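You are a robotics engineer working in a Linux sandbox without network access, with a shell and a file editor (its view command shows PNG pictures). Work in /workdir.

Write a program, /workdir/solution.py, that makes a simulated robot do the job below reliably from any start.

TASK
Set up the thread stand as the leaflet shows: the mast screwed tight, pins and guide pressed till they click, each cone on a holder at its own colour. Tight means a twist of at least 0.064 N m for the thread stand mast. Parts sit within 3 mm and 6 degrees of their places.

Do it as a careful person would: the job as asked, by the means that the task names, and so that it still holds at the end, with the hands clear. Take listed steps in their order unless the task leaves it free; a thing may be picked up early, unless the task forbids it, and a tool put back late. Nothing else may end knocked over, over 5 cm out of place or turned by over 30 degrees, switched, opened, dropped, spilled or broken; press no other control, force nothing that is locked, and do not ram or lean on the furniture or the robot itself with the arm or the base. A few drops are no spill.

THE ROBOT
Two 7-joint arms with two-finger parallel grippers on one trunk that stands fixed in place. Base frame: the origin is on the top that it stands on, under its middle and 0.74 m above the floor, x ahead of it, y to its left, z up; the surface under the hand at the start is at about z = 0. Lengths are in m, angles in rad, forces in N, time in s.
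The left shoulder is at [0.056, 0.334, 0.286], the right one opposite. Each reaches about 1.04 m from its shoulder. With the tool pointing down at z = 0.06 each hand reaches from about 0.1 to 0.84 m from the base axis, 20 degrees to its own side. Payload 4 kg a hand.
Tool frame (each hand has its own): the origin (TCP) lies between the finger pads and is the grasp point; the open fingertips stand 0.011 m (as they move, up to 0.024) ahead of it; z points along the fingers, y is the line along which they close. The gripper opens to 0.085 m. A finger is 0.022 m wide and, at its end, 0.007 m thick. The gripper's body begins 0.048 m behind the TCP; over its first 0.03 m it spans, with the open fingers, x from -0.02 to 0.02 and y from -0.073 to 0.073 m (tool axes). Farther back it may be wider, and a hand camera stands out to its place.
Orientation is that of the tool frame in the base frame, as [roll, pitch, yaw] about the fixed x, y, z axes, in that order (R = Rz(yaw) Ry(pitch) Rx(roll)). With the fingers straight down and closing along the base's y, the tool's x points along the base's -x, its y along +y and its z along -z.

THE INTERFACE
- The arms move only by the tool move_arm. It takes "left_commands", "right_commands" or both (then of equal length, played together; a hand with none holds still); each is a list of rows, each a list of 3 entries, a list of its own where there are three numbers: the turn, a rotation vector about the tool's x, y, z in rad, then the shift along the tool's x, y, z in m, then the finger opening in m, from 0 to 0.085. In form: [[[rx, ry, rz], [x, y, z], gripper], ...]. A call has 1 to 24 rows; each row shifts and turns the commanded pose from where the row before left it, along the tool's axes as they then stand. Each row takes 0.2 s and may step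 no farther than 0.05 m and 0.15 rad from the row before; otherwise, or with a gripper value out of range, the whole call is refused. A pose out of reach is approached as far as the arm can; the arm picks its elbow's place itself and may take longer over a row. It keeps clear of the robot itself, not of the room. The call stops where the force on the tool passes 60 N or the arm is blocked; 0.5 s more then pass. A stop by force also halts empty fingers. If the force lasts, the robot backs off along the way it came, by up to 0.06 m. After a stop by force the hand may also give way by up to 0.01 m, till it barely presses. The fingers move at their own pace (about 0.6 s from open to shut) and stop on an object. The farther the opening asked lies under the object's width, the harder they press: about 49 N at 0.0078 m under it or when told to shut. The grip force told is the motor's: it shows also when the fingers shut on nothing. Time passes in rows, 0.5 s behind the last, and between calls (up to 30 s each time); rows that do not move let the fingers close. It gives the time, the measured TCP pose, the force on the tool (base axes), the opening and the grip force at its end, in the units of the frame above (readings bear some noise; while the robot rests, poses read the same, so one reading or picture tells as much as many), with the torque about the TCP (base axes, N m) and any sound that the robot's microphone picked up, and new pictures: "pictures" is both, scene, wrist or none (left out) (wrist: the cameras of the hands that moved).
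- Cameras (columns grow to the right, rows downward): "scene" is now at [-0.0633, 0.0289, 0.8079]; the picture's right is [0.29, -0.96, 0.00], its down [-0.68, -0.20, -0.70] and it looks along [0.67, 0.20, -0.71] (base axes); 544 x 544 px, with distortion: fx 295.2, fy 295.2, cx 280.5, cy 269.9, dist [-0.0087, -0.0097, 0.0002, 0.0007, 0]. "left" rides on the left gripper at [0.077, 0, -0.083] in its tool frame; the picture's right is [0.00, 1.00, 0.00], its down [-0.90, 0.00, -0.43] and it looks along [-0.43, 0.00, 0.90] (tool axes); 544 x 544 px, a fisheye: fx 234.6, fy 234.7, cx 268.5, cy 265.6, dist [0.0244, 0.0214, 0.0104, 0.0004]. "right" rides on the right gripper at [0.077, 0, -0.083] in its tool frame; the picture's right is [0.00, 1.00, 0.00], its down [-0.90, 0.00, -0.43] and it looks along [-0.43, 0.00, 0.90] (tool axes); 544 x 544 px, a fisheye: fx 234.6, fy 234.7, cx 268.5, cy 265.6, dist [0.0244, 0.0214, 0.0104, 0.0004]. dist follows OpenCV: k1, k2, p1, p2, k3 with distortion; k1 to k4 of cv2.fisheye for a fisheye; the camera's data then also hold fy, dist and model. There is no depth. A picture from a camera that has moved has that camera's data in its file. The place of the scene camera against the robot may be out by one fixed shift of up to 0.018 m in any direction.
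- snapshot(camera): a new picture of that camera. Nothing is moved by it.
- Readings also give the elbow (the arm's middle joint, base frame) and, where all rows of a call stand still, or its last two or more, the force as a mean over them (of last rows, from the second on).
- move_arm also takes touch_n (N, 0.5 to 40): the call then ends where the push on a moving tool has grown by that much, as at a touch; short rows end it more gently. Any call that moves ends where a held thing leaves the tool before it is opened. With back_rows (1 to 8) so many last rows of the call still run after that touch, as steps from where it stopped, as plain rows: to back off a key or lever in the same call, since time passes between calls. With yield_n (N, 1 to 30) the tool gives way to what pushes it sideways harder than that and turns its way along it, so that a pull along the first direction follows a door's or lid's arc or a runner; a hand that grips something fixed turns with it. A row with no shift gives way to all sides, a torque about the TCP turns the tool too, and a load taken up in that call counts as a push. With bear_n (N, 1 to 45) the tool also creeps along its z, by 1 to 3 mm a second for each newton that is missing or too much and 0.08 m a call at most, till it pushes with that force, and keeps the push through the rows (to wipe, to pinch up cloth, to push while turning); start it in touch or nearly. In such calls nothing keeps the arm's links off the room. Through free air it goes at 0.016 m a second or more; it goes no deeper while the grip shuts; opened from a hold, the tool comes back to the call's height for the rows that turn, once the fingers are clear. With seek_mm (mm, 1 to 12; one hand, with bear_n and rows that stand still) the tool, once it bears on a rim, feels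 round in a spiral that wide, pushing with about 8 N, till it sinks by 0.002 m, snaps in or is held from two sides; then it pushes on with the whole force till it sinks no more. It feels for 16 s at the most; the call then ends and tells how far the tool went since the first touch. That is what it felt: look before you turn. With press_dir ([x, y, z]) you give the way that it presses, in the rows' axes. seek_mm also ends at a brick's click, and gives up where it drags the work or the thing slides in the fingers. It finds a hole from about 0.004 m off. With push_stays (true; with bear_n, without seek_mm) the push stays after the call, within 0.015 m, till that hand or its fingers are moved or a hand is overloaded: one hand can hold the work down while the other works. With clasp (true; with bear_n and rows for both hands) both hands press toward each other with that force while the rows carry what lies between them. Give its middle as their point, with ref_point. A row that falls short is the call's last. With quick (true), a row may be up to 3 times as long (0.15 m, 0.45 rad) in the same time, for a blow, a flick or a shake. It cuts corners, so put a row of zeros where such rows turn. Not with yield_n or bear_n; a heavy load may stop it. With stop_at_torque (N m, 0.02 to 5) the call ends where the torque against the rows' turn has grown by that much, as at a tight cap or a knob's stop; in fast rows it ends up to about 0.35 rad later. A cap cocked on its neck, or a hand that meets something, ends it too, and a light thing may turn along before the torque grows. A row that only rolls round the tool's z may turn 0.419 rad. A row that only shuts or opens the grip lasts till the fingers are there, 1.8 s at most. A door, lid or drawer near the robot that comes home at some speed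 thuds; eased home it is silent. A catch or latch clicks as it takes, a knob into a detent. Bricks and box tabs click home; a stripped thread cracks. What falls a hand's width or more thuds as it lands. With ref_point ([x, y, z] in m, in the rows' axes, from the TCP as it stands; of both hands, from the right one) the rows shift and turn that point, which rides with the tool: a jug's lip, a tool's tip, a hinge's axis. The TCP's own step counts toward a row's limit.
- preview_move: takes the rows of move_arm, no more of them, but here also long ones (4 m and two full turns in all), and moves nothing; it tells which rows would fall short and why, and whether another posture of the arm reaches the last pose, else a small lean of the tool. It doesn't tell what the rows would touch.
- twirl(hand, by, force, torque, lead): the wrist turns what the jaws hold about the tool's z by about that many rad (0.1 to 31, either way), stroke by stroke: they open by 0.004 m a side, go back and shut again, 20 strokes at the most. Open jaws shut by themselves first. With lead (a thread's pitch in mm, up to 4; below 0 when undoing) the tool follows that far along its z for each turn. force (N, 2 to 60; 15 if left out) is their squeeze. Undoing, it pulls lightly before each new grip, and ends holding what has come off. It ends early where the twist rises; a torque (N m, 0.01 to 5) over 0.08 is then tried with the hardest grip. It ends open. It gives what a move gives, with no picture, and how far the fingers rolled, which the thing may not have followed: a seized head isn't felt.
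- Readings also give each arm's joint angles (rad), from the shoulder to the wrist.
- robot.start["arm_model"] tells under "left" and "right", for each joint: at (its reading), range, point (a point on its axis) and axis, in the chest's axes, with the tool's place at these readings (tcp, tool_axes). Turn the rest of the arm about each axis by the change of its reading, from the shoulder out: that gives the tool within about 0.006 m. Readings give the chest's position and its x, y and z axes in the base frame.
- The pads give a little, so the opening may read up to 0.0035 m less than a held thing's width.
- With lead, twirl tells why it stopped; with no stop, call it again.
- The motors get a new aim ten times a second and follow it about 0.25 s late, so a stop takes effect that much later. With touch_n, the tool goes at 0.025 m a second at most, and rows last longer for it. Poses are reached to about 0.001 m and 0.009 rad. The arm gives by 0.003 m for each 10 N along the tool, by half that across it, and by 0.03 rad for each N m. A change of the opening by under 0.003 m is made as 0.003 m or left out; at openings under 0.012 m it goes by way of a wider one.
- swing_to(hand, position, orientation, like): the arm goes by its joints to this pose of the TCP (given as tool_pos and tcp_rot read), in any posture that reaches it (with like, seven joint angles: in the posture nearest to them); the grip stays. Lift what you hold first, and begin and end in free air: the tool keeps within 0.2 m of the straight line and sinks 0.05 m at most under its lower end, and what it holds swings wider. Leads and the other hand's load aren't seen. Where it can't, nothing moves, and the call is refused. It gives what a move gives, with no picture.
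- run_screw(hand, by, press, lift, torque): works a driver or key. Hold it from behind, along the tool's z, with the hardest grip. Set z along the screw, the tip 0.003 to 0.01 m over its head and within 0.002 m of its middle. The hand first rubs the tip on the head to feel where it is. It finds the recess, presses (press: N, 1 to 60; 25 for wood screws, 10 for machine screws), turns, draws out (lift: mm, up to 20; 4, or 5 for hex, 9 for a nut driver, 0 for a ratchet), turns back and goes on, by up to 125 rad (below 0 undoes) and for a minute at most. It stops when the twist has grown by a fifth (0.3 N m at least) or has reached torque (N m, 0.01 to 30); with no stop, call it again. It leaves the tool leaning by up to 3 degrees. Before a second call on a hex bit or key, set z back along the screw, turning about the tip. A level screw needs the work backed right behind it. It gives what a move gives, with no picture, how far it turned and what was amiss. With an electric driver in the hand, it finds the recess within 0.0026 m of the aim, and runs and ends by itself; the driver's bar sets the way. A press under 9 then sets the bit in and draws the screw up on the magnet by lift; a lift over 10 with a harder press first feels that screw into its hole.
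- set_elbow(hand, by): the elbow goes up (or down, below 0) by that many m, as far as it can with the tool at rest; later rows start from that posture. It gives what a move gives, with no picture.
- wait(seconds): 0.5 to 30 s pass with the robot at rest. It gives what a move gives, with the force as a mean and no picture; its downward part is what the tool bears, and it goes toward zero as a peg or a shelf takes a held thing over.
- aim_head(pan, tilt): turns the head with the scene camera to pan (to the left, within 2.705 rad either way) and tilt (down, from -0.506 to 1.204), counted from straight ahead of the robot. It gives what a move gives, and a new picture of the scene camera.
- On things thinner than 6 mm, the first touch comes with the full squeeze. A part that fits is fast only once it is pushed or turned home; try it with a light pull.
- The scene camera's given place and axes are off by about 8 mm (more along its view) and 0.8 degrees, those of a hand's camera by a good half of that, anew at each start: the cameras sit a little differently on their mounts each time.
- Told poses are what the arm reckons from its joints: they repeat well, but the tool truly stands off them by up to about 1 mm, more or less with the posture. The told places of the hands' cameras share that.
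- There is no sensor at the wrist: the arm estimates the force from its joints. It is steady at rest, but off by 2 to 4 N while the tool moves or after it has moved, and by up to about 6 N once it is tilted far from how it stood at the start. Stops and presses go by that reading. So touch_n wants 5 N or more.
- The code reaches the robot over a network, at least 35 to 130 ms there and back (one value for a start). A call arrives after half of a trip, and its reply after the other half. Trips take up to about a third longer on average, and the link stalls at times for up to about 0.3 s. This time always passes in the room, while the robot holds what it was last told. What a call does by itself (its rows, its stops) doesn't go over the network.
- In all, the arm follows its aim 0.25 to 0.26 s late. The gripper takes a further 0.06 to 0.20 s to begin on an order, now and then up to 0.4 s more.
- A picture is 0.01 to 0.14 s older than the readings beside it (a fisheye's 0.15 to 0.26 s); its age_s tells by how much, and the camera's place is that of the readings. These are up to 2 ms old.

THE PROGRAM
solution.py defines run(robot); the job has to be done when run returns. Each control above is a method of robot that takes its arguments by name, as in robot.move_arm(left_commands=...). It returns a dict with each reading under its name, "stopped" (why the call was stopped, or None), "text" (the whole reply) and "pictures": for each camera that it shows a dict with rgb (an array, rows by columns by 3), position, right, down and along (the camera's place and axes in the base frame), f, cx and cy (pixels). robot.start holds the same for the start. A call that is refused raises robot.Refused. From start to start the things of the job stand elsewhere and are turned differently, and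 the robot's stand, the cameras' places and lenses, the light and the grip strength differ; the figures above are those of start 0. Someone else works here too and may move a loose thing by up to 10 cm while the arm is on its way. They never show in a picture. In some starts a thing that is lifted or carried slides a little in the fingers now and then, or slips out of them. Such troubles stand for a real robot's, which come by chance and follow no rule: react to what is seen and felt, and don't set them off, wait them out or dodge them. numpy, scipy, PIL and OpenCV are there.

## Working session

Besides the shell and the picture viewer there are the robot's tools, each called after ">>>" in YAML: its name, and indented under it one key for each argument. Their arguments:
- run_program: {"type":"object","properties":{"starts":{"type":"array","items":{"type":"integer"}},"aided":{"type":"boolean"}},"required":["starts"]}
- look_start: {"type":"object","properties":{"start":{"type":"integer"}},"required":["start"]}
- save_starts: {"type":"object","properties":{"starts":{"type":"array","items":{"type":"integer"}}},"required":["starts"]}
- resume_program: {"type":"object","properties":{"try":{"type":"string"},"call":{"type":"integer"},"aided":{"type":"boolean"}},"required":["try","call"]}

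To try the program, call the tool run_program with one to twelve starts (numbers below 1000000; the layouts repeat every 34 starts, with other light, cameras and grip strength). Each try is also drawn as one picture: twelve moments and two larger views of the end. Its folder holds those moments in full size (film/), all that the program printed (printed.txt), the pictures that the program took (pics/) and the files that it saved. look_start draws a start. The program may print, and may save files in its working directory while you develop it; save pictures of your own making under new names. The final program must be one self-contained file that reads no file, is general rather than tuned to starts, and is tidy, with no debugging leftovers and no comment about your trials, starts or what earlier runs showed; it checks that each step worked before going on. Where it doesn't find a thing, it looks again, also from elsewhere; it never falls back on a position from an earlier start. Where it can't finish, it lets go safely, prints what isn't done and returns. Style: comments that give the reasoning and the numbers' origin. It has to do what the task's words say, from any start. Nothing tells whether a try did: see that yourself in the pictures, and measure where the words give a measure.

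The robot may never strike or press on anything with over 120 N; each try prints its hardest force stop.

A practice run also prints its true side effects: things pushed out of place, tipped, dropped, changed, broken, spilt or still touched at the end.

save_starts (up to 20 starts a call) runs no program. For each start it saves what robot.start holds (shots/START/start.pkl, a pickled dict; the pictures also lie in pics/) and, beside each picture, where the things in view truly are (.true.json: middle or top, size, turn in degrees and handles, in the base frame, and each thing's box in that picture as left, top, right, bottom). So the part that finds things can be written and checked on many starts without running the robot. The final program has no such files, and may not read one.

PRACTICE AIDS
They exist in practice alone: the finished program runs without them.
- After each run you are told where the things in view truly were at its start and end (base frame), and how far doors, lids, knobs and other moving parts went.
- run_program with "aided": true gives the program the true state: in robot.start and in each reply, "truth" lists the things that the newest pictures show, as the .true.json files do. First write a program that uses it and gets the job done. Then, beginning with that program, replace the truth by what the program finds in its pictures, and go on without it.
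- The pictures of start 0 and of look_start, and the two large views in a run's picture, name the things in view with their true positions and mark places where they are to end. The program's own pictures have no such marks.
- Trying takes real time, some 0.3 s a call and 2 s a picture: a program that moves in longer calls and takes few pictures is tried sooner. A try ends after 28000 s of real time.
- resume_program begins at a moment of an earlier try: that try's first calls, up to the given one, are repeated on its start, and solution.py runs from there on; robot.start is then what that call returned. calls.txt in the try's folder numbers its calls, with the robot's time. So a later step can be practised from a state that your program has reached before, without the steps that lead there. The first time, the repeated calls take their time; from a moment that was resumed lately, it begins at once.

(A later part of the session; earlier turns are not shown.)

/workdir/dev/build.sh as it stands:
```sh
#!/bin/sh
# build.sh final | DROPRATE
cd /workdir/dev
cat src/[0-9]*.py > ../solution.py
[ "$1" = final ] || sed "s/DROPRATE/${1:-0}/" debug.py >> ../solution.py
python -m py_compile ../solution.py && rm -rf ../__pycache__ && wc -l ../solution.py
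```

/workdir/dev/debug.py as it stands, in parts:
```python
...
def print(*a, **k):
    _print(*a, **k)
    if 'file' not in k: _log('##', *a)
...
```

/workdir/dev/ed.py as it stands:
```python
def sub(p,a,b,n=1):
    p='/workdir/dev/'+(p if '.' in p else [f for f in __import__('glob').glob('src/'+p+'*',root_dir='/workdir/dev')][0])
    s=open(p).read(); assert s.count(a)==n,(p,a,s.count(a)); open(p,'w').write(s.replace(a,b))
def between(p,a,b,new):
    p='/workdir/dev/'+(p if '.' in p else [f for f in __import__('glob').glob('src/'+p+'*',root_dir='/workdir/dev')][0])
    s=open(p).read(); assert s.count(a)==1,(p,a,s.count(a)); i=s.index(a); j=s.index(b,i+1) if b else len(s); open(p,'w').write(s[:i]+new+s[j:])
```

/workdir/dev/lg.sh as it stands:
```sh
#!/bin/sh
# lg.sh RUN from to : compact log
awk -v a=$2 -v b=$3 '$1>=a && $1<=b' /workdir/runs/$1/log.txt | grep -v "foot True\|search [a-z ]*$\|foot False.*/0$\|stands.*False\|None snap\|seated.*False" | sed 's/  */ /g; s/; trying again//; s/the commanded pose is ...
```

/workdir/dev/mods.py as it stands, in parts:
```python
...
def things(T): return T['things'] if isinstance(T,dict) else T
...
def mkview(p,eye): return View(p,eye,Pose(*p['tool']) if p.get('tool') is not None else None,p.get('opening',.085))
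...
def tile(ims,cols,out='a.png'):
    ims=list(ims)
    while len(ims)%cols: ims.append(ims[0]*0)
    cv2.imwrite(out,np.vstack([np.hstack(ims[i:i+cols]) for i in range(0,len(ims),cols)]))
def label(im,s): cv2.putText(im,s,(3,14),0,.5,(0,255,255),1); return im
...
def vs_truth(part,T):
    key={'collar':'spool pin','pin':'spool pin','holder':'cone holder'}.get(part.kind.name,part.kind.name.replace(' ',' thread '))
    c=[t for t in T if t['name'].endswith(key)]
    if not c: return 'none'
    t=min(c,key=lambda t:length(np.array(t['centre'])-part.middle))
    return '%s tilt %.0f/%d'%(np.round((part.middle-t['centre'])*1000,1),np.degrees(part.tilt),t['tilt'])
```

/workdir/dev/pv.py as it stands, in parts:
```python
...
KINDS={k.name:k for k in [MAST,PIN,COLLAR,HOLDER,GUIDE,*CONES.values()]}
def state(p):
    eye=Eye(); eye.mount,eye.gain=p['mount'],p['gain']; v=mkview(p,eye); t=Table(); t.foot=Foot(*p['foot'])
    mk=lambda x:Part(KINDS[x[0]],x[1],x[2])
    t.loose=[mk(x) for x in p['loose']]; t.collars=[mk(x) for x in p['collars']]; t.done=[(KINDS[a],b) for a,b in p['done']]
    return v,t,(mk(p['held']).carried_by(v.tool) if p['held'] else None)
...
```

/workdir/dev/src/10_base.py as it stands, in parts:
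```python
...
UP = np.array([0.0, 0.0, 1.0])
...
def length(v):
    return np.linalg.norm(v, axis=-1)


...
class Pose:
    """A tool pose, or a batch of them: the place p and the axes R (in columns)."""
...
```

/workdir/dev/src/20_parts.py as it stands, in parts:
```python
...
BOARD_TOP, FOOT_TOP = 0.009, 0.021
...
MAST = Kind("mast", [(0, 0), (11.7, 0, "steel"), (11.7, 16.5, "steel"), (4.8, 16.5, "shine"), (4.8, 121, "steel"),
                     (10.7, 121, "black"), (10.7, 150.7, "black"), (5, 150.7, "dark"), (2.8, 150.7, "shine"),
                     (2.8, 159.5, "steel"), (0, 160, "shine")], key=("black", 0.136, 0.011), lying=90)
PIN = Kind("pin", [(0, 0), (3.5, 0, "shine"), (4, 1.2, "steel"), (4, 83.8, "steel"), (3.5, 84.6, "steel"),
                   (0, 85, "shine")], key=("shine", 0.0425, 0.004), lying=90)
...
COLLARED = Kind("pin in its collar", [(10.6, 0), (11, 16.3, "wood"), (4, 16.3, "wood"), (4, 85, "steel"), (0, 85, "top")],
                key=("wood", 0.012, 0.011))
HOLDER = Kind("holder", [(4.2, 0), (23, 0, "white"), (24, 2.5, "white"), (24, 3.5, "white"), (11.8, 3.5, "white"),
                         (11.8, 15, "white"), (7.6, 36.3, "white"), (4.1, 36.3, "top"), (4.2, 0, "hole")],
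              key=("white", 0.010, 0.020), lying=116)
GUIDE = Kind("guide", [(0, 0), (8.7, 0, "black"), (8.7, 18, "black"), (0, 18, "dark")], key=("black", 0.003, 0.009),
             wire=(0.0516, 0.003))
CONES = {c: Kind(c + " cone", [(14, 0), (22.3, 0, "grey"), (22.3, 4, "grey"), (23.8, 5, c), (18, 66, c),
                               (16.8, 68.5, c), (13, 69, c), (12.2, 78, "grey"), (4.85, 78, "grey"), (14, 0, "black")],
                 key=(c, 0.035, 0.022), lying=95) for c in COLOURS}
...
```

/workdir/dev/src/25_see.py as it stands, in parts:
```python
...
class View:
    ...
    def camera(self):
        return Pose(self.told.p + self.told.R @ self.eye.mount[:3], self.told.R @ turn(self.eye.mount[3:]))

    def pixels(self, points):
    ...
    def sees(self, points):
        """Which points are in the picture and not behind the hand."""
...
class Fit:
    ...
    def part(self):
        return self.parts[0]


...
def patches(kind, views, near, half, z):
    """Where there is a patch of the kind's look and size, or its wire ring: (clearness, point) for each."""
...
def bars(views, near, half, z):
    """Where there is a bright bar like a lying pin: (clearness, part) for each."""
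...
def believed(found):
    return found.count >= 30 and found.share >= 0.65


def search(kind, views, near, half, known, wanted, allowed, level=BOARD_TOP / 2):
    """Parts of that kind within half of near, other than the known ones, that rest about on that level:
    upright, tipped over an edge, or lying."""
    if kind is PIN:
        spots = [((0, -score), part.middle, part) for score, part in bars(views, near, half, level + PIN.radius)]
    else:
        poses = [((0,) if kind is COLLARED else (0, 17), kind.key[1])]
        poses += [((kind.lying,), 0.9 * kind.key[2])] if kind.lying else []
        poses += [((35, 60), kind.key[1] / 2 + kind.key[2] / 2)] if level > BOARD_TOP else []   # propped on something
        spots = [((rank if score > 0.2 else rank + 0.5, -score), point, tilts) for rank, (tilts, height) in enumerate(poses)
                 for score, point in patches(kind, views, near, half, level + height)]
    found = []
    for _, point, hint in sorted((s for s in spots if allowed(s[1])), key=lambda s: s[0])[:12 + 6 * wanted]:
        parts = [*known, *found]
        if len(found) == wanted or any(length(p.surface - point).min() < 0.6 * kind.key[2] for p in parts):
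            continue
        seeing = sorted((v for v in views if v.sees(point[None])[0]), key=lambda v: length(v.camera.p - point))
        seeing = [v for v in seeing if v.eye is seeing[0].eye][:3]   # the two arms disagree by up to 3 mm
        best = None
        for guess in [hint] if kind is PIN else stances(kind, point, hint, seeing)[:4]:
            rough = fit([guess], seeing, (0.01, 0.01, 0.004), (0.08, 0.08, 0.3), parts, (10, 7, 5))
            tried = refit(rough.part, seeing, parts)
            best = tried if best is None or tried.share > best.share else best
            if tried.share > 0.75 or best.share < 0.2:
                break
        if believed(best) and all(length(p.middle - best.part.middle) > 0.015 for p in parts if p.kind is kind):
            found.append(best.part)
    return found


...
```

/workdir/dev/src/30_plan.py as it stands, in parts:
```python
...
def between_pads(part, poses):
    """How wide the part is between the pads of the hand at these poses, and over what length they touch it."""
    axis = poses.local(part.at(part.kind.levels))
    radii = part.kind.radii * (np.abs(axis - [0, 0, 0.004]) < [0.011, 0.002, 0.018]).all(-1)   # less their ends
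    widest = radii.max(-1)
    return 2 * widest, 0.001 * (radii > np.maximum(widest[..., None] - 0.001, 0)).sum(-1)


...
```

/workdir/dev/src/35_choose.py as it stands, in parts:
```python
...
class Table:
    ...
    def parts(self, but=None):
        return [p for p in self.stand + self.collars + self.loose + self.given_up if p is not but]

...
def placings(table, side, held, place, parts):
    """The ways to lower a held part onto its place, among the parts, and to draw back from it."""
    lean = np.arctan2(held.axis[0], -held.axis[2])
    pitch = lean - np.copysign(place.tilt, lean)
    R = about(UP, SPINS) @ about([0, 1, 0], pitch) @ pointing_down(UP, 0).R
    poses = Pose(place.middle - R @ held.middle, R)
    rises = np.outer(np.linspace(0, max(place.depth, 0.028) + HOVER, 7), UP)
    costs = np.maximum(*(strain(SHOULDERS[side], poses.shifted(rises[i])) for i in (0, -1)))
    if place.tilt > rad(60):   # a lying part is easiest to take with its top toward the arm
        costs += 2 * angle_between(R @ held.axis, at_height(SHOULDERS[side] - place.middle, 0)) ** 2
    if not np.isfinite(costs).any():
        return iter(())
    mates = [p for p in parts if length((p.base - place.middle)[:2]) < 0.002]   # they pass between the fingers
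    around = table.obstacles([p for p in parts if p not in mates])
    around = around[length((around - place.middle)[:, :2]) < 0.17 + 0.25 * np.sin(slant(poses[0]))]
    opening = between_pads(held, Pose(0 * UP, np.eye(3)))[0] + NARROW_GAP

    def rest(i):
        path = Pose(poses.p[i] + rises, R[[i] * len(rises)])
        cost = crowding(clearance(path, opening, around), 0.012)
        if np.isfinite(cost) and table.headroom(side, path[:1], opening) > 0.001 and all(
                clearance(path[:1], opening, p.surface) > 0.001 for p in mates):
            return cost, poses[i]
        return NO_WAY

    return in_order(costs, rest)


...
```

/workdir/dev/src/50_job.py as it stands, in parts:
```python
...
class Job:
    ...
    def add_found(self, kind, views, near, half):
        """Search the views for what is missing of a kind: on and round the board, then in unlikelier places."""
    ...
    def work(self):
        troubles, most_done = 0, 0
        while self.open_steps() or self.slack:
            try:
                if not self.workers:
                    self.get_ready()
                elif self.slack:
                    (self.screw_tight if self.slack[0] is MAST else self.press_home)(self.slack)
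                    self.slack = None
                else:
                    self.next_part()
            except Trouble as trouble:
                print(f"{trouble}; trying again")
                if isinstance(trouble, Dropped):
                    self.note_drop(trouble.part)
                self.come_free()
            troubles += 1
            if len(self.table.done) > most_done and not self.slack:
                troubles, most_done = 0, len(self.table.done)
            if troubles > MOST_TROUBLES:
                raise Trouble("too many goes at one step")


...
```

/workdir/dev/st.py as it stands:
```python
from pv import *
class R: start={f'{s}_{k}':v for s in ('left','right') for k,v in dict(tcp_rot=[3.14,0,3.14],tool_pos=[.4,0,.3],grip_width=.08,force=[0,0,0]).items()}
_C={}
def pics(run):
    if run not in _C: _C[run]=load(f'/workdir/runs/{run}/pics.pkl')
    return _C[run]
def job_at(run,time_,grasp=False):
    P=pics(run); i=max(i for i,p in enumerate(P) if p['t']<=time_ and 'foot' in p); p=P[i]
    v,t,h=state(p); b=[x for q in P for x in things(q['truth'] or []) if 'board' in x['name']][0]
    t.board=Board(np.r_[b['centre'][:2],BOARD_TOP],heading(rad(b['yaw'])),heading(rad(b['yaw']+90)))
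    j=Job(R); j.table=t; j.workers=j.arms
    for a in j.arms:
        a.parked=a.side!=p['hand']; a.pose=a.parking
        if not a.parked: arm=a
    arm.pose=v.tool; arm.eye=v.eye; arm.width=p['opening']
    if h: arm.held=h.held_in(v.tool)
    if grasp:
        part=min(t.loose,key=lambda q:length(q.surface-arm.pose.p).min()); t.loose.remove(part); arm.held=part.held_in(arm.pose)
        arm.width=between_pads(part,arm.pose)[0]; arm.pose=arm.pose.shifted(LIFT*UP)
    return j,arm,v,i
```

```bash
cd /workdir/dev; python - <<'E'
from ed import *
sub('35',"between_pads(held, Pose(0 * UP, np.eye(3)))[0]","between_pads(held, Pose(held.middle * [0, 1, 0], np.eye(3)))[0]")
E
cat > t16.py <<'E'
from st import *
import mods
# all consecutive view pairs in which a lying part of the kind is in truth: what does search make of it
kind=KINDS[sys.argv[1]]; key={'pin':'spool pin','holder':'cone holder'}.get(kind.name,kind.name.replace(' ',' thread '))
log=[]; b0=mods.believed; mods.believed=lambda f:(log.append(f),b0(f))[1]
for run in sys.argv[2:]:
    P=pics(run)
    for i in range(len(P)-1):
        if 'foot' not in P[i] or P[i]['hand']!=P[i+1]['hand'] or P[i]['held'] or P[i+1]['held'] or P[i]['opening']<.08 or P[i+1]['opening']<.08 or length(P[i]['tool'][0]-P[i+1]['tool'][0])>.01: continue
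        tr=[x for x in things(P[i]['truth']) if x['name'].endswith(key) and x['tilt']>40]
        if not tr: continue
        c=np.array(tr[0]['centre']); d=length((c-P[i]['tool'][0])[:2])
        if d>.25: continue
        v,t,_=state(P[i]); v2=state(P[i+1])[0]; v2.eye=v.eye; log.clear(); t0=time.time()
        F=search(kind,[v,v2],c,.15,[p for p in t.parts() if p.kind is not kind or length(p.middle-c)>.05],1,lambda p:True)
        print(run,i,'d %.2f tilt %d'%(d,tr[0]['tilt']),'FOUND' if F else 'no','%.0fs'%(time.time()-t0),*['| %.0fmm %.2f/%.2f/%d'%(1000*length(f.part.middle-c),f.share,f.support,f.count) for f in sorted(log,key=lambda f:-f.support)[:3]])
E
python t16.py mast 022_start9 022_start21 022_start11 022_start14
```

```text
022_start9 17 d 0.10 tilt 96 FOUND 1s | 2mm 0.73/0.74/267 | 73mm 0.03/0.33/260 | 207mm 0.08/0.30/87
022_start9 19 d 0.13 tilt 96 FOUND 1s | 2mm 0.77/0.79/257 | 191mm 0.00/0.31/78 | 56mm 0.06/0.31/124
022_start9 21 d 0.20 tilt 96 FOUND 2s | 2mm 0.81/0.85/207 | 95mm 0.01/0.34/252 | 122mm 0.04/0.33/266
022_start9 23 d 0.07 tilt 96 FOUND 1s | 2mm 0.76/0.78/274 | 71mm 0.08/0.35/228 | 83mm 0.04/0.25/305
022_start9 27 d 0.08 tilt 95 FOUND 2s | 2mm 0.73/0.76/283 | 181mm 0.48/0.48/29 | 120mm 0.10/0.34/156
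022_start9 29 d 0.11 tilt 95 FOUND 2s | 4mm 0.69/0.70/287 | 108mm 0.37/0.31/27 | 63mm 0.10/0.31/158
022_start9 31 d 0.12 tilt 95 FOUND 1s | 2mm 0.76/0.78/250 | 70mm 0.05/0.44/164 | 178mm 0.07/0.36/84
022_start9 33 d 0.21 tilt 95 FOUND 1s | 2mm 0.82/0.88/205 | 105mm 0.02/0.46/223 | 85mm 0.17/0.31/135
022_start9 35 d 0.22 tilt 95 no 2s | 3mm 0.62/0.68/229 | 120mm 0.16/0.30/156 | 126mm 0.13/0.28/247
022_start9 43 d 0.01 tilt 95 FOUND 2s | 2mm 0.74/0.76/289 | 66mm 0.04/0.23/253 | 79mm 0.06/0.22/284
022_start9 45 d 0.08 tilt 95 FOUND 2s | 2mm 0.70/0.71/271 | 61mm 0.04/0.25/155 | 76mm 0.14/0.24/267
022_start21 17 d 0.10 tilt 95 FOUND 1s | 3mm 0.86/0.88/259 | 244mm 0.16/0.39/79 | 72mm 0.16/0.31/152
```

```bash
cd /workdir/dev; python - <<'E'
from ed import *
sub('25',"    return found.count >= 30 and found.share >= 0.65","    return found.count >= 30 and found.share >= (0.55 if found.count > 200 else 0.65)")
between('25',"    if kind is PIN:\n        spots =","        parts = [*known, *found]",'''    if kind is PIN:
        groups = [[(score, part.middle, part) for score, part in bars(views, near, half, level + PIN.radius)]]
    else:
        poses = [((0,) if kind is COLLARED else (0, 17), kind.key[1])]
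        poses += [((kind.lying,), 0.9 * kind.key[2])] if kind.lying else []
        poses += [((35, 60), kind.key[1] / 2 + kind.key[2] / 2)] if level > BOARD_TOP else []   # propped on something
        groups = [[(*spot, tilts) for spot in patches(kind, views, near, half, level + height)] for tilts, height in poses]
    found, clearest = [], [sorted((s for s in spots if allowed(s[1])), key=lambda s: -s[0])[:9 + 5 * wanted] for spots in groups]
    for _, point, hint in itertools.chain(*clearest):
''')
E
sed -i 's/F=search(kind,\[v,v2\],c,.15,/F=search(kind,[v,v2],c,.3,/' t16.py; python t16.py mast 022_start9 022_start21 | cut -c1-60;  python t16.py pin 022_start32 022_start5 022_start12; python t16.py holder 022_start5 022_start12;  python t16.py "yellow cone" 022_start5 022_start12 022_start14 | cut -c1-90
```

```text
022_start9 17 d 0.10 tilt 96 FOUND 2s | 2mm 0.73/0.74/267 | 
022_start9 19 d 0.13 tilt 96 FOUND 2s | 2mm 0.77/0.79/257 | 
022_start9 21 d 0.20 tilt 96 FOUND 1s | 2mm 0.81/0.85/207 | 
022_start9 23 d 0.07 tilt 96 FOUND 2s | 2mm 0.76/0.78/274 | 
022_start9 27 d 0.08 tilt 95 FOUND 2s | 2mm 0.73/0.76/283 | 
022_start9 29 d 0.11 tilt 95 FOUND 2s | 4mm 0.69/0.70/287 | 
022_start9 31 d 0.12 tilt 95 FOUND 1s | 2mm 0.76/0.78/250 | 
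022_start9 33 d 0.21 tilt 95 FOUND 1s | 2mm 0.82/0.88/205 | 
022_start9 35 d 0.22 tilt 95 FOUND 2s | 3mm 0.62/0.68/229 | 
022_start9 43 d 0.01 tilt 95 FOUND 2s | 2mm 0.74/0.76/289 | 
022_start9 45 d 0.08 tilt 95 FOUND 2s | 2mm 0.70/0.71/271 | 
022_start21 17 d 0.10 tilt 95 FOUND 1s | 3mm 0.86/0.88/259 |
022_start32 23 d 0.05 tilt 90 FOUND 0s | 4mm 0.91/0.92/130
022_start32 27 d 0.01 tilt 90 FOUND 0s | 3mm 0.79/0.79/131
022_start32 31 d 0.01 tilt 90 FOUND 0s | 3mm 0.72/0.74/130
022_start32 35 d 0.01 tilt 90 FOUND 0s | 3mm 0.76/0.76/131
022_start5 29 d 0.14 tilt 90 FOUND 0s | 2mm 0.82/0.83/120
022_start5 41 d 0.13 tilt 180 no 0s | 107mm 0.38/0.64/13 | 143mm 0.00/0.00/0
022_start5 58 d 0.20 tilt 179 no 1s | 288mm 0.58/0.76/112 | 263mm 0.50/0.74/117 | 154mm 0.47/0.69/45
022_start5 13 d 0.17 tilt 95 FOUND 1s | 2mm 0.83/0.82/250 | 12mm 0.27/0.28/207 | 367mm 0.2
022_start5 58 d 0.03 tilt 95 FOUND 1s | 1mm 0.85/0.83/236 | 7mm 0.35/0.36/217
022_start12 13 d 0.18 tilt 95 FOUND 0s | 2mm 0.79/0.80/255 | 14mm 0.23/0.26/204
022_start12 59 d 0.17 tilt 95 FOUND 1s | 2mm 0.78/0.79/259 | 23mm 0.21/0.22/210
022_start12 77 d 0.17 tilt 95 FOUND 1s | 1mm 0.86/0.87/147 | 23mm 0.44/0.42/181
022_start12 81 d 0.21 tilt 95 FOUND 1s | 2mm 0.81/0.72/182 | 27mm 0.29/0.30/207
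022_start12 85 d 0.21 tilt 95 FOUND 1s | 2mm 0.81/0.73/181 | 22mm 0.26/0.31/195
022_start12 89 d 0.21 tilt 95 FOUND 1s | 2mm 0.81/0.72/182 | 26mm 0.27/0.30/201
022_start14 51 d 0.20 tilt 95 FOUND 0s | 2mm 0.84/0.81/160 | 25mm 0.19/0.20/196
022_start14 63 d 0.24 tilt 95 FOUND 0s | 2mm 0.80/0.78/157 | 27mm 0.18/0.23/165
022_start14 64 d 0.24 tilt 95 FOUND 1s | 2mm 0.82/0.82/152 | 25mm 0.30/0.34/198
022_start14 65 d 0.24 tilt 95 FOUND 0s | 2mm 0.76/0.77/156 | 27mm 0.16/0.21/166
022_start14 66 d 0.24 tilt 95 FOUND 1s | 1mm 0.70/0.67/160 | 22mm 0.15/0.22/173
022_start14 67 d 0.24 tilt 95 FOUND 0s | 2mm 0.78/0.77/154 | 23mm 0.16/0.25/166
022_start14 68 d 0.24 tilt 95 FOUND 1s | 2mm 0.88/0.87/153 | 25mm 0.30/0.32/192
022_start14 69 d 0.24 tilt 95 FOUND 0s | 2mm 0.78/0.77/158 | 24mm 0.14/0.17/167Traceback (most recent call last):
  File "/workdir/dev/t16.py", line 15, in <module>
    F=search(kind,[v,v2],c,.3,[p for p in t.parts() if p.kind is not kind or length(p.middle-c)>.05],1,lambda p:True)
  File "/workdir/dev/src/25_see.py", line 447, in search
    rough = fit([guess], seeing, (0.01, 0.01, 0.004), (0.08, 0.08, 0.3), parts, (10, 7, 5))
  File "/workdir/dev/src/25_see.py", line 200, in fit
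    slopes = np.concatenate([np.c_[e.ways, np.cross(e.points - pivot, e.ways)] for e in found])
ValueError: need at least one array to concatenate
```

```bash
cd /workdir/dev; ./lg.sh 022_start5 470 800 | grep -v "locate\|load pic\|search [a-z]* cone" | grep -A22 "holder slipped" | cut -c1-130; python - <<'E'
from st import *
P=pics('022_start5'); ims=[]
for i in (41,42,43,44,46,47,50,58):
    v,t,h=state(P[i]); tr=[x for x in things(P[i]['truth']) if x['name']=='cone holder' and x['tilt']>40]
    print(i,P[i]['t'],[(x['centre'],x['tilt']) for x in things(P[i]['truth']) if x['name']=='cone holder'])
    if not tr: continue
    u=v.pixels(np.array(tr[0]['centre'])); k=2.5; M=np.array([[k,0,150-k*u[0]],[0,k,150-k*u[1]]])
    ims.append(label(cv2.warpAffine(np.ascontiguousarray(P[i]['rgb'][:,:,::-1]),M,(300,300),flags=cv2.INTER_CUBIC),str(i)))
tile(ims,4)
E
```

```text
 648.2 ## the holder slipped out of the fingers
 649.2 FIND holder hint [550.6, 125.1, 203.7] call 388 pic 41
 675.2 search holder | holder [547.6, 126.6, 27.2] tilt 0.0
 675.2 TAKE holder [547.6, 126.6, 27.2] tilt 0.0 call 403 pic 43 real 1147
 697.4 took left width 0.0225 slant 8 held [-2.3, -0.0, 31.8] [ 0.134 0. -0.991]
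 710.3 TRUE load off [-0.4, 0.6, 0.6] tilt 0/0
 716.0 TRUE load off [-0.8, 0.5, 1.0] tilt 0/0
 729.9 lower 7 True at [482.6, -25.6, 31.8] push -0.3 click False
 734.4 TRUE new place cone holder [0.482, -0.025, 0.049] tilt 0 yaw -161.0
 734.4 seated holder at blue True 1.00/0.95/88 pic 47
 734.4 TAKE holder [414.9, 219.0, 29.4] tilt 0.7 call 447 pic 48 real 1266
 758.1 took left width 0.0225 slant 8 held [-2.7, 0.0, 31.9] [ 0.142 -0. -0.99 ]
 775.0 TRUE load off [1.0, -0.5, -2.2] tilt 2/0
 780.9 TRUE load off [-1.3, -0.3, 1.1] tilt 1/0
 794.4 lower 7 True at [569.5, -3.2, 33.1] push 2.7 click False
 799.0 TRUE new place cone holder [0.57, -0.002, 0.049] tilt 0 yaw 100.0
 799.0 seated holder at yellow True 0.92/0.91/89 pic 52
 799.0 TAKE yellow cone [272.4, 219.7, 20.7] tilt 95.0 call 490 pic 53 real 1397
41 668.9 [([0.548, 0.127, 0.027], 0), ([0.544, -0.089, 0.049], 0), ([0.415, 0.221, 0.027], 0)]
42 675.2 [([0.548, 0.127, 0.027], 0), ([0.544, -0.089, 0.049], 0), ([0.415, 0.221, 0.027], 0)]
43 683.2 [([0.548, 0.127, 0.027], 0), ([0.544, -0.089, 0.049], 0), ([0.415, 0.221, 0.027], 0)]
44 693.0 [([0.548, 0.127, 0.027], 0), ([0.544, -0.089, 0.049], 0), ([0.415, 0.221, 0.027], 0)]
46 716.0 [([0.482, -0.024, 0.127], 0), ([0.544, -0.089, 0.049], 0), ([0.415, 0.221, 0.027], 0)]
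47 734.4 [([0.482, -0.025, 0.049], 0), ([0.544, -0.089, 0.049], 0), ([0.415, 0.221, 0.027], 0)]
50 775.0 [([0.482, -0.025, 0.049], 0), ([0.544, -0.089, 0.049], 0), ([0.57, -0.003, 0.152], 2)]
58 904.9 [([0.482, -0.025, 0.049], 0), ([0.544, -0.089, 0.049], 0), ([0.57, -0.002, 0.049], 0)]Traceback (most recent call last):
  File "<stdin>", line 9, in <module>
  File "/workdir/dev/mods.py", line 21, in tile
    cv2.imwrite(out,np.vstack([np.hstack(ims[i:i+cols]) for i in range(0,len(ims),cols)]))
                    ~~~~~~~~~^^^^^^^^^^^^^^^^^^^^^^^^^^^^^^^^^^^^^^^^^^^^^^^^^^^^^^^^^^^^
    return _nx.concatenate(arrs, 0, dtype=dtype, casting=casting)
           ~~~~~~~~~~~~~~~^^^^^^^^^^^^^^^^^^^^^^^^^^^^^^^^^^^^^^^
ValueError: need at least one array to concatenate
```

View /workdir/dev/a.png

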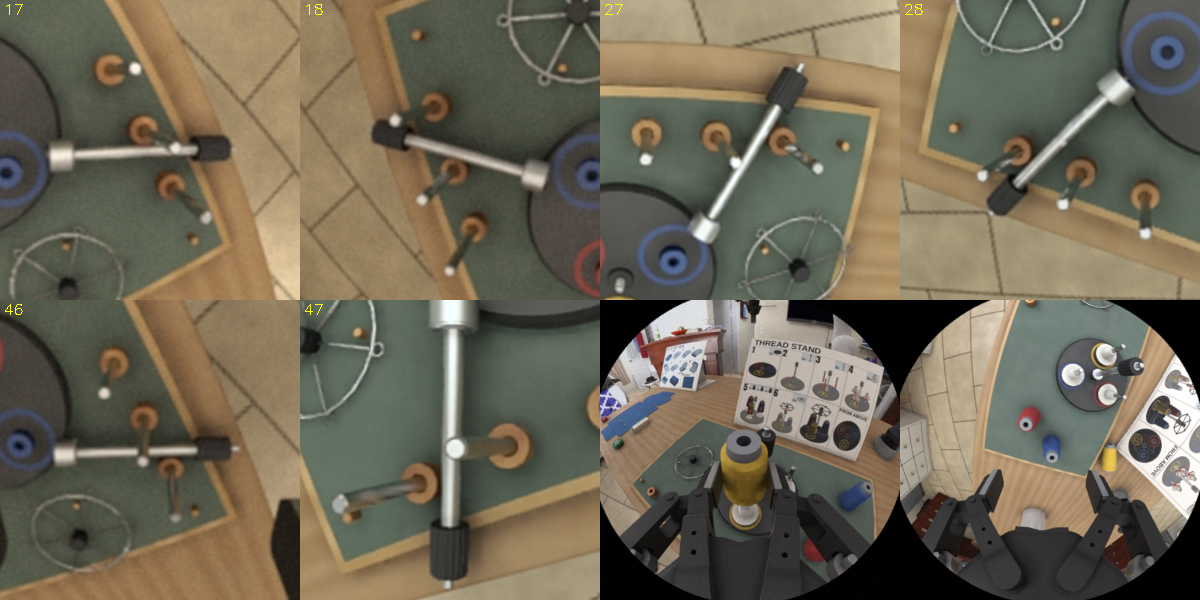

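```bash
cd /workdir/dev; grep -A28 "pin slipped" ../runs/022_start5/log.txt | grep -v "foot\|stands\|load pic" | sed 's/  */ /g' | cut -c1-130; echo; grep -A22 "pin slipped" ../runs/022_start12/log.txt | grep -v "foot\|stands\|load pic" | sed 's/  */ /g' | cut -c1-130; python - <<'E'
from st import *
print([x for x in things(pics('022_start5')[41]['truth']) if x['name']=='spool pin'][:3])
E
```

```text
 480.3 ## the pin slipped out of the fingers; trying again
 481.3 FIND pin hint [515.0, -87.5, 286.9] call 265 pic 29
 487.5 TRUE new place spool pin [0.49, -0.226, 0.013] tilt 90 yaw -78.0
 493.8 search pin in its collar
 493.8 search pin | pin [490.6, -226.2, 15.2] tilt 85.8
 493.8 TAKE pin [490.6, -226.2, 15.2] tilt 85.8 call 275 pic 31 real 832
 504.7 locate ([-0.9, -0.3, -0.7], 87.5) fit 0.75/0.81/77
 514.4 locate ([-1.0, -0.8, -1.5], 90.0) fit 0.45/0.64/177
 521.3 took right width 0.0075 slant 30 held [-54.3, 0.0, 59.6] [ 0.866 0. -0.5 ]
 535.9 TRUE load off [1.3, 0.5, -1.1] tilt 180/0
 545.6 lower 7 True at [575.2, 3.7, 29.7] push 1.8 click True
 556.7 lower 7 True at [570.2, -2.5, 22.5] push -0.6 click False
 559.0 call 324 move_arm None snap 
 560.6 press 10.3 at [570.9, -2.8, 20.1] click True
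 563.3 TAKE holder [506.4, 203.7, 27.2] tilt 0.0 call 328 pic 34 real 987
 576.4 TRUE new place spool pin [0.57, -0.003, 0.063] tilt 180 yaw -114.0
 576.4 locate ([-0.3, -0.5, -0.0], 0.0) fit 1.00/0.98/91
 583.5 locate ([0.2, -0.1, 0.0], 0.0) fit 0.83/0.94/168
 586.5 took right width 0.0227 slant 8 held [-2.9, 0.0, 31.4] [ 0.146 -0. -0.989]
 599.0 TRUE load off [-1.1, 0.4, -0.5] tilt 0/0

 503.8 ## the pin slipped out of the fingers; trying again
 505.0 FIND pin hint [681.6, -19.2, 134.7] call 275 pic 29
 517.9 search pin in its collar
 517.9 TAKE pin [685.8, -18.9, 51.5] tilt 0.0 call 285 pic 31 real 852
 525.8 locate ([-3.1, 0.2, 0.0], 0.0) fit 0.83/0.63/47
 532.2 locate ([0.0, 0.2, -0.0], 0.0) fit 0.93/0.75/109
 535.3 took right width 0.0081 slant 8 held [-10.2, -0.0, 79.7] [ 0.144 0. -0.99 ]
 545.2 TRUE load off [-0.1, 0.9, -0.0] tilt 0/0
 551.0 lower 7 True at [549.8, -102.1, 31.0] push 1.7 click True
 558.5 lower 7 True at [543.1, -103.2, 24.0] push -0.1 click False
 560.8 call 317 move_arm None snap 
 561.6 press 8.1 at [543.1, -103.3, 20.2] click True
 564.8 TAKE holder [418.5, 223.8, 27.2] tilt 0.0 call 320 pic 34 real 959
 578.9 TRUE new place spool pin [0.544, -0.103, 0.063] tilt 1 yaw -158.0
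 578.9 locate ([-0.2, 0.6, 0.0], 0.0) fit 1.00/0.96/93
 587.1 locate ([0.0, -0.0, 0.0], 0.0) fit 0.95/0.95/173
[{'name': 'spool pin', 'centre': [0.57, -0.003, 0.063], 'size': [0.008, 0.008, 0.085], 'yaw': -114.0, 'tilt': 180, 'foot_top_z': [0.02, 0.105]}, {'name': 'spool pin', 'centre': [0.544, -0.089, 0.063], 'size': [0.008, 0.008, 0.085], 'yaw': -144.0, 'tilt': 1, 'foot_top_z': [0.02, 0.105]}, {'name': 'spool pin', 'centre': [0.482, -0.025, 0.063], 'size': [0.008, 0.008, 0.085], 'yaw': 76.0, 'tilt': 0, 'foot_top_z': [0.02, 0.105]}]
```

```bash
cd /workdir/dev; python - <<'E'
from ed import *
between('25',"        parts = [*known, *found]\n","        best = None\n",'''        parts = [*known, *found]
        seeing = sorted((v for v in views if v.sees(point[None])[0]), key=lambda v: length(v.camera.p - point))
        if len(found) == wanted or not seeing or any(length(p.surface - point).min() < 0.6 * kind.key[2] for p in parts):
            continue
        seeing = [v for v in seeing if v.eye is seeing[0].eye][:3]   # the two arms disagree by up to 3 mm
''')
sub('50',"            except Trouble as trouble:\n                print(f\"{trouble}; trying again\")","            except (Trouble, self.robot.Refused) as trouble:\n                print(f\"{trouble}; trying again\")")
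E
cat > t17.py <<'E'
# initial search on stored runs against truth
from st import *
for run in sys.argv[1:]:
    P=pics(run); n=min(i for i,p in enumerate(P) if p.get('loose')); eyes={}; V=[]
    for p in P[:n]:
        if 'mount' in p: eyes[p['hand']]=state(p)[0].eye
    for p in P[n:]:
        if 'mount' in p and p['hand'] in eyes: eyes[p['hand']].__dict__.update(mount=p['mount'],gain=p['gain'])
    V=[mkview(p,eyes[p['hand']]) for p in P[:n] if 'mount' in p]
    j,arm,v,i=job_at(run,P[n]['t']); t=j.table; t.loose=[]; t.collars=[]; t0=time.time()
    for kind in (*CONES.values(), HOLDER, MAST, GUIDE, PIN): j.add_found(kind,V,t.board.centre,.45)
    T={(x['name'],tuple(x['centre'])):x for p in P[:n] for x in things(p['truth'] or [])}.values()
    print(run,len(t.loose),'%.0fs'%(time.time()-t0),'line %.3f'%t.leaflet_line,[ '%.1f'%min(1000*length(p.middle-x['centre']) for x in T) for p in t.loose])
E
python t17.py 022_start5 022_start14 022_start32 021_start15 021_start10 022_start11; ./build.sh 0.25
```

```text
022_start5 11 4s line 0.175 ['1.5', '1.3', '1.7', '3.2', '1.0', '1.6', '0.7', '0.7', '0.6', '1.0', '1.2']
022_start14 11 4s line 0.175 ['1.2', '0.0', '0.6', '1.0', '1.3', '0.7', '0.6', '1.1', '1.3', '0.7', '0.9']
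022_start32 11 5s line 0.175 ['0.4', '0.7', '0.8', '0.5', '0.8', '0.5', '1.2', '1.2', '1.2', '1.2', '1.3']
021_start15 11 4s line 0.175 ['0.4', '1.5', '1.8', '1.6', '0.3', '1.6', '0.5', '0.4', '0.6', '0.5', '0.6']
021_start10 11 4s line 0.175 ['0.7', '1.6', '0.7', '2.3', '1.0', '0.7', '1.6', '1.7', '1.6', '1.6', '1.7']
022_start11 11 4s line 0.175 ['1.2', '0.5', '0.5', '0.8', '3.8', '0.6', '0.9', '0.9', '1.2', '1.3', '1.6']
1990 ../solution.py
```

```bash
cd /workdir/dev && ls -la . src && wc -l src/* && cat build.sh && ls ../runs | tail -20
```

```text
.:
total 1744
drwxr-xr-x 4 agent agent    4096 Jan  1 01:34 .
drwxr-xr-x 7 agent agent    4096 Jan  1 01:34 ..
-rw-r--r-- 1 agent agent 1006837 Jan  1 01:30 a.png
-rw-r--r-- 1 agent agent  391080 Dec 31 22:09 b.png
-rwxr-xr-x 1 agent agent     247 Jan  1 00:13 build.sh
-rw-r--r-- 1 agent agent    2711 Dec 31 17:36 cal0.py
-rw-r--r-- 1 agent agent    2070 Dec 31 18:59 cal16.pkl
-rw-r--r-- 1 agent agent    2450 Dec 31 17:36 cam.py
-rw-r--r-- 1 agent agent     943 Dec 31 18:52 col.py
-rw-r--r-- 1 agent agent     686 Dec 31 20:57 crop.py
-rw-r--r-- 1 agent agent    7536 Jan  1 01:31 debug.py
-rw-r--r-- 1 agent agent     176 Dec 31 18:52 e0L.npy
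-rw-r--r-- 1 agent agent     526 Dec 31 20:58 ed.py
-rw-r--r-- 1 agent agent     822 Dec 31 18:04 hv.py
-rw-r--r-- 1 agent agent   11732 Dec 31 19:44 inst.pkl
-rw-r--r-- 1 agent agent     733 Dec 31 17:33 kin.py
-rw-r--r-- 1 agent agent  198550 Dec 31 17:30 layouts.png
-rwxr-xr-x 1 agent agent     309 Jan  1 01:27 lg.sh
-rw-r--r-- 1 agent agent     384 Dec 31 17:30 lib0.py
-rw-r--r-- 1 agent agent    2216 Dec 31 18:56 mods.py
-rw-r--r-- 1 agent agent     542 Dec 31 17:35 mont.py
-rw-r--r-- 1 agent agent    3921 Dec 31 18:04 mot.py
-rw-r--r-- 1 agent agent    1516 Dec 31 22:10 pv.py
-rw-r--r-- 1 agent agent    2872 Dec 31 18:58 shape.py
drwxr-xr-x 2 agent agent    4096 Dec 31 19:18 src
drwxr-xr-x 2 agent agent    4096 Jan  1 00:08 src_021
-rw-r--r-- 1 agent agent    1093 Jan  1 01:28 st.py
-rw-r--r-- 1 agent agent     396 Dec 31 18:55 t1.py
-rw-r--r-- 1 agent agent    1034 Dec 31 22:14 t10.py
-rw-r--r-- 1 agent agent    1834 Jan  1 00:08 t11.py
-rw-r--r-- 1 agent agent    2425 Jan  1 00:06 t12.py
-rw-r--r-- 1 agent agent    1248 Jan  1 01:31 t13.py
-rw-r--r-- 1 agent agent     713 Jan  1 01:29 t14.py
-rw-r--r-- 1 agent agent     677 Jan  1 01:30 t15.py
-rw-r--r-- 1 agent agent    1267 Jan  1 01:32 t16.py
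-rw-r--r-- 1 agent agent     890 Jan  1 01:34 t17.py
-rw-r--r-- 1 agent agent    1317 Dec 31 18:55 t2.py
-rw-r--r-- 1 agent agent     913 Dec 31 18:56 t3.py
-rw-r--r-- 1 agent agent     790 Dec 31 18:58 t4.py
-rw-r--r-- 1 agent agent     677 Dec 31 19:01 t5.py
-rw-r--r-- 1 agent agent    1207 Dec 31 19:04 t6.py
-rw-r--r-- 1 agent agent    3237 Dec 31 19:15 t7.py
-rw-r--r-- 1 agent agent     918 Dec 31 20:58 t8.py
-rw-r--r-- 1 agent agent    1582 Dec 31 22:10 t9.py
-rw-r--r-- 1 agent agent     497 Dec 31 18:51 v16.py

src:
total 124
drwxr-xr-x 2 agent agent  4096 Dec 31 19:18 .
drwxr-xr-x 4 agent agent  4096 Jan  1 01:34 ..
-rw-r--r-- 1 agent agent  2985 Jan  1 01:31 10_base.py
-rw-r--r-- 1 agent agent  9601 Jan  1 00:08 20_parts.py
-rw-r--r-- 1 agent agent 25151 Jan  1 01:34 25_see.py
-rw-r--r-- 1 agent agent  5922 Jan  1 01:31 30_plan.py
-rw-r--r-- 1 agent agent 12846 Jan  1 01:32 35_choose.py
-rw-r--r-- 1 agent agent  8215 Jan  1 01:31 40_arm.py
-rw-r--r-- 1 agent agent 30778 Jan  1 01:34 50_job.py
-rw-r--r-- 1 agent agent  2826 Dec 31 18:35 collect1.py
  113 src/10_base.py
  180 src/20_parts.py
  474 src/25_see.py
  110 src/30_plan.py
  248 src/35_choose.py
  180 src/40_arm.py
  579 src/50_job.py
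   46 src/collect1.py
 1930 total
#!/bin/sh
# build.sh final | DROPRATE
cd /workdir/dev
cat src/[0-9]*.py > ../solution.py
[ "$1" = final ] || sed "s/DROPRATE/${1:-0}/" debug.py >> ../solution.py
python -m py_compile ../solution.py && rm -rf ../__pycache__ && wc -l ../solution.py
020_start2
020_start3
020_start4
020_start6
020_start7
020_start8
021_start0
021_start10
021_start15
021_start20
021_start6
021_start8
022_start11
022_start12
022_start14
022_start21
022_start25
022_start32
022_start5
022_start9
```

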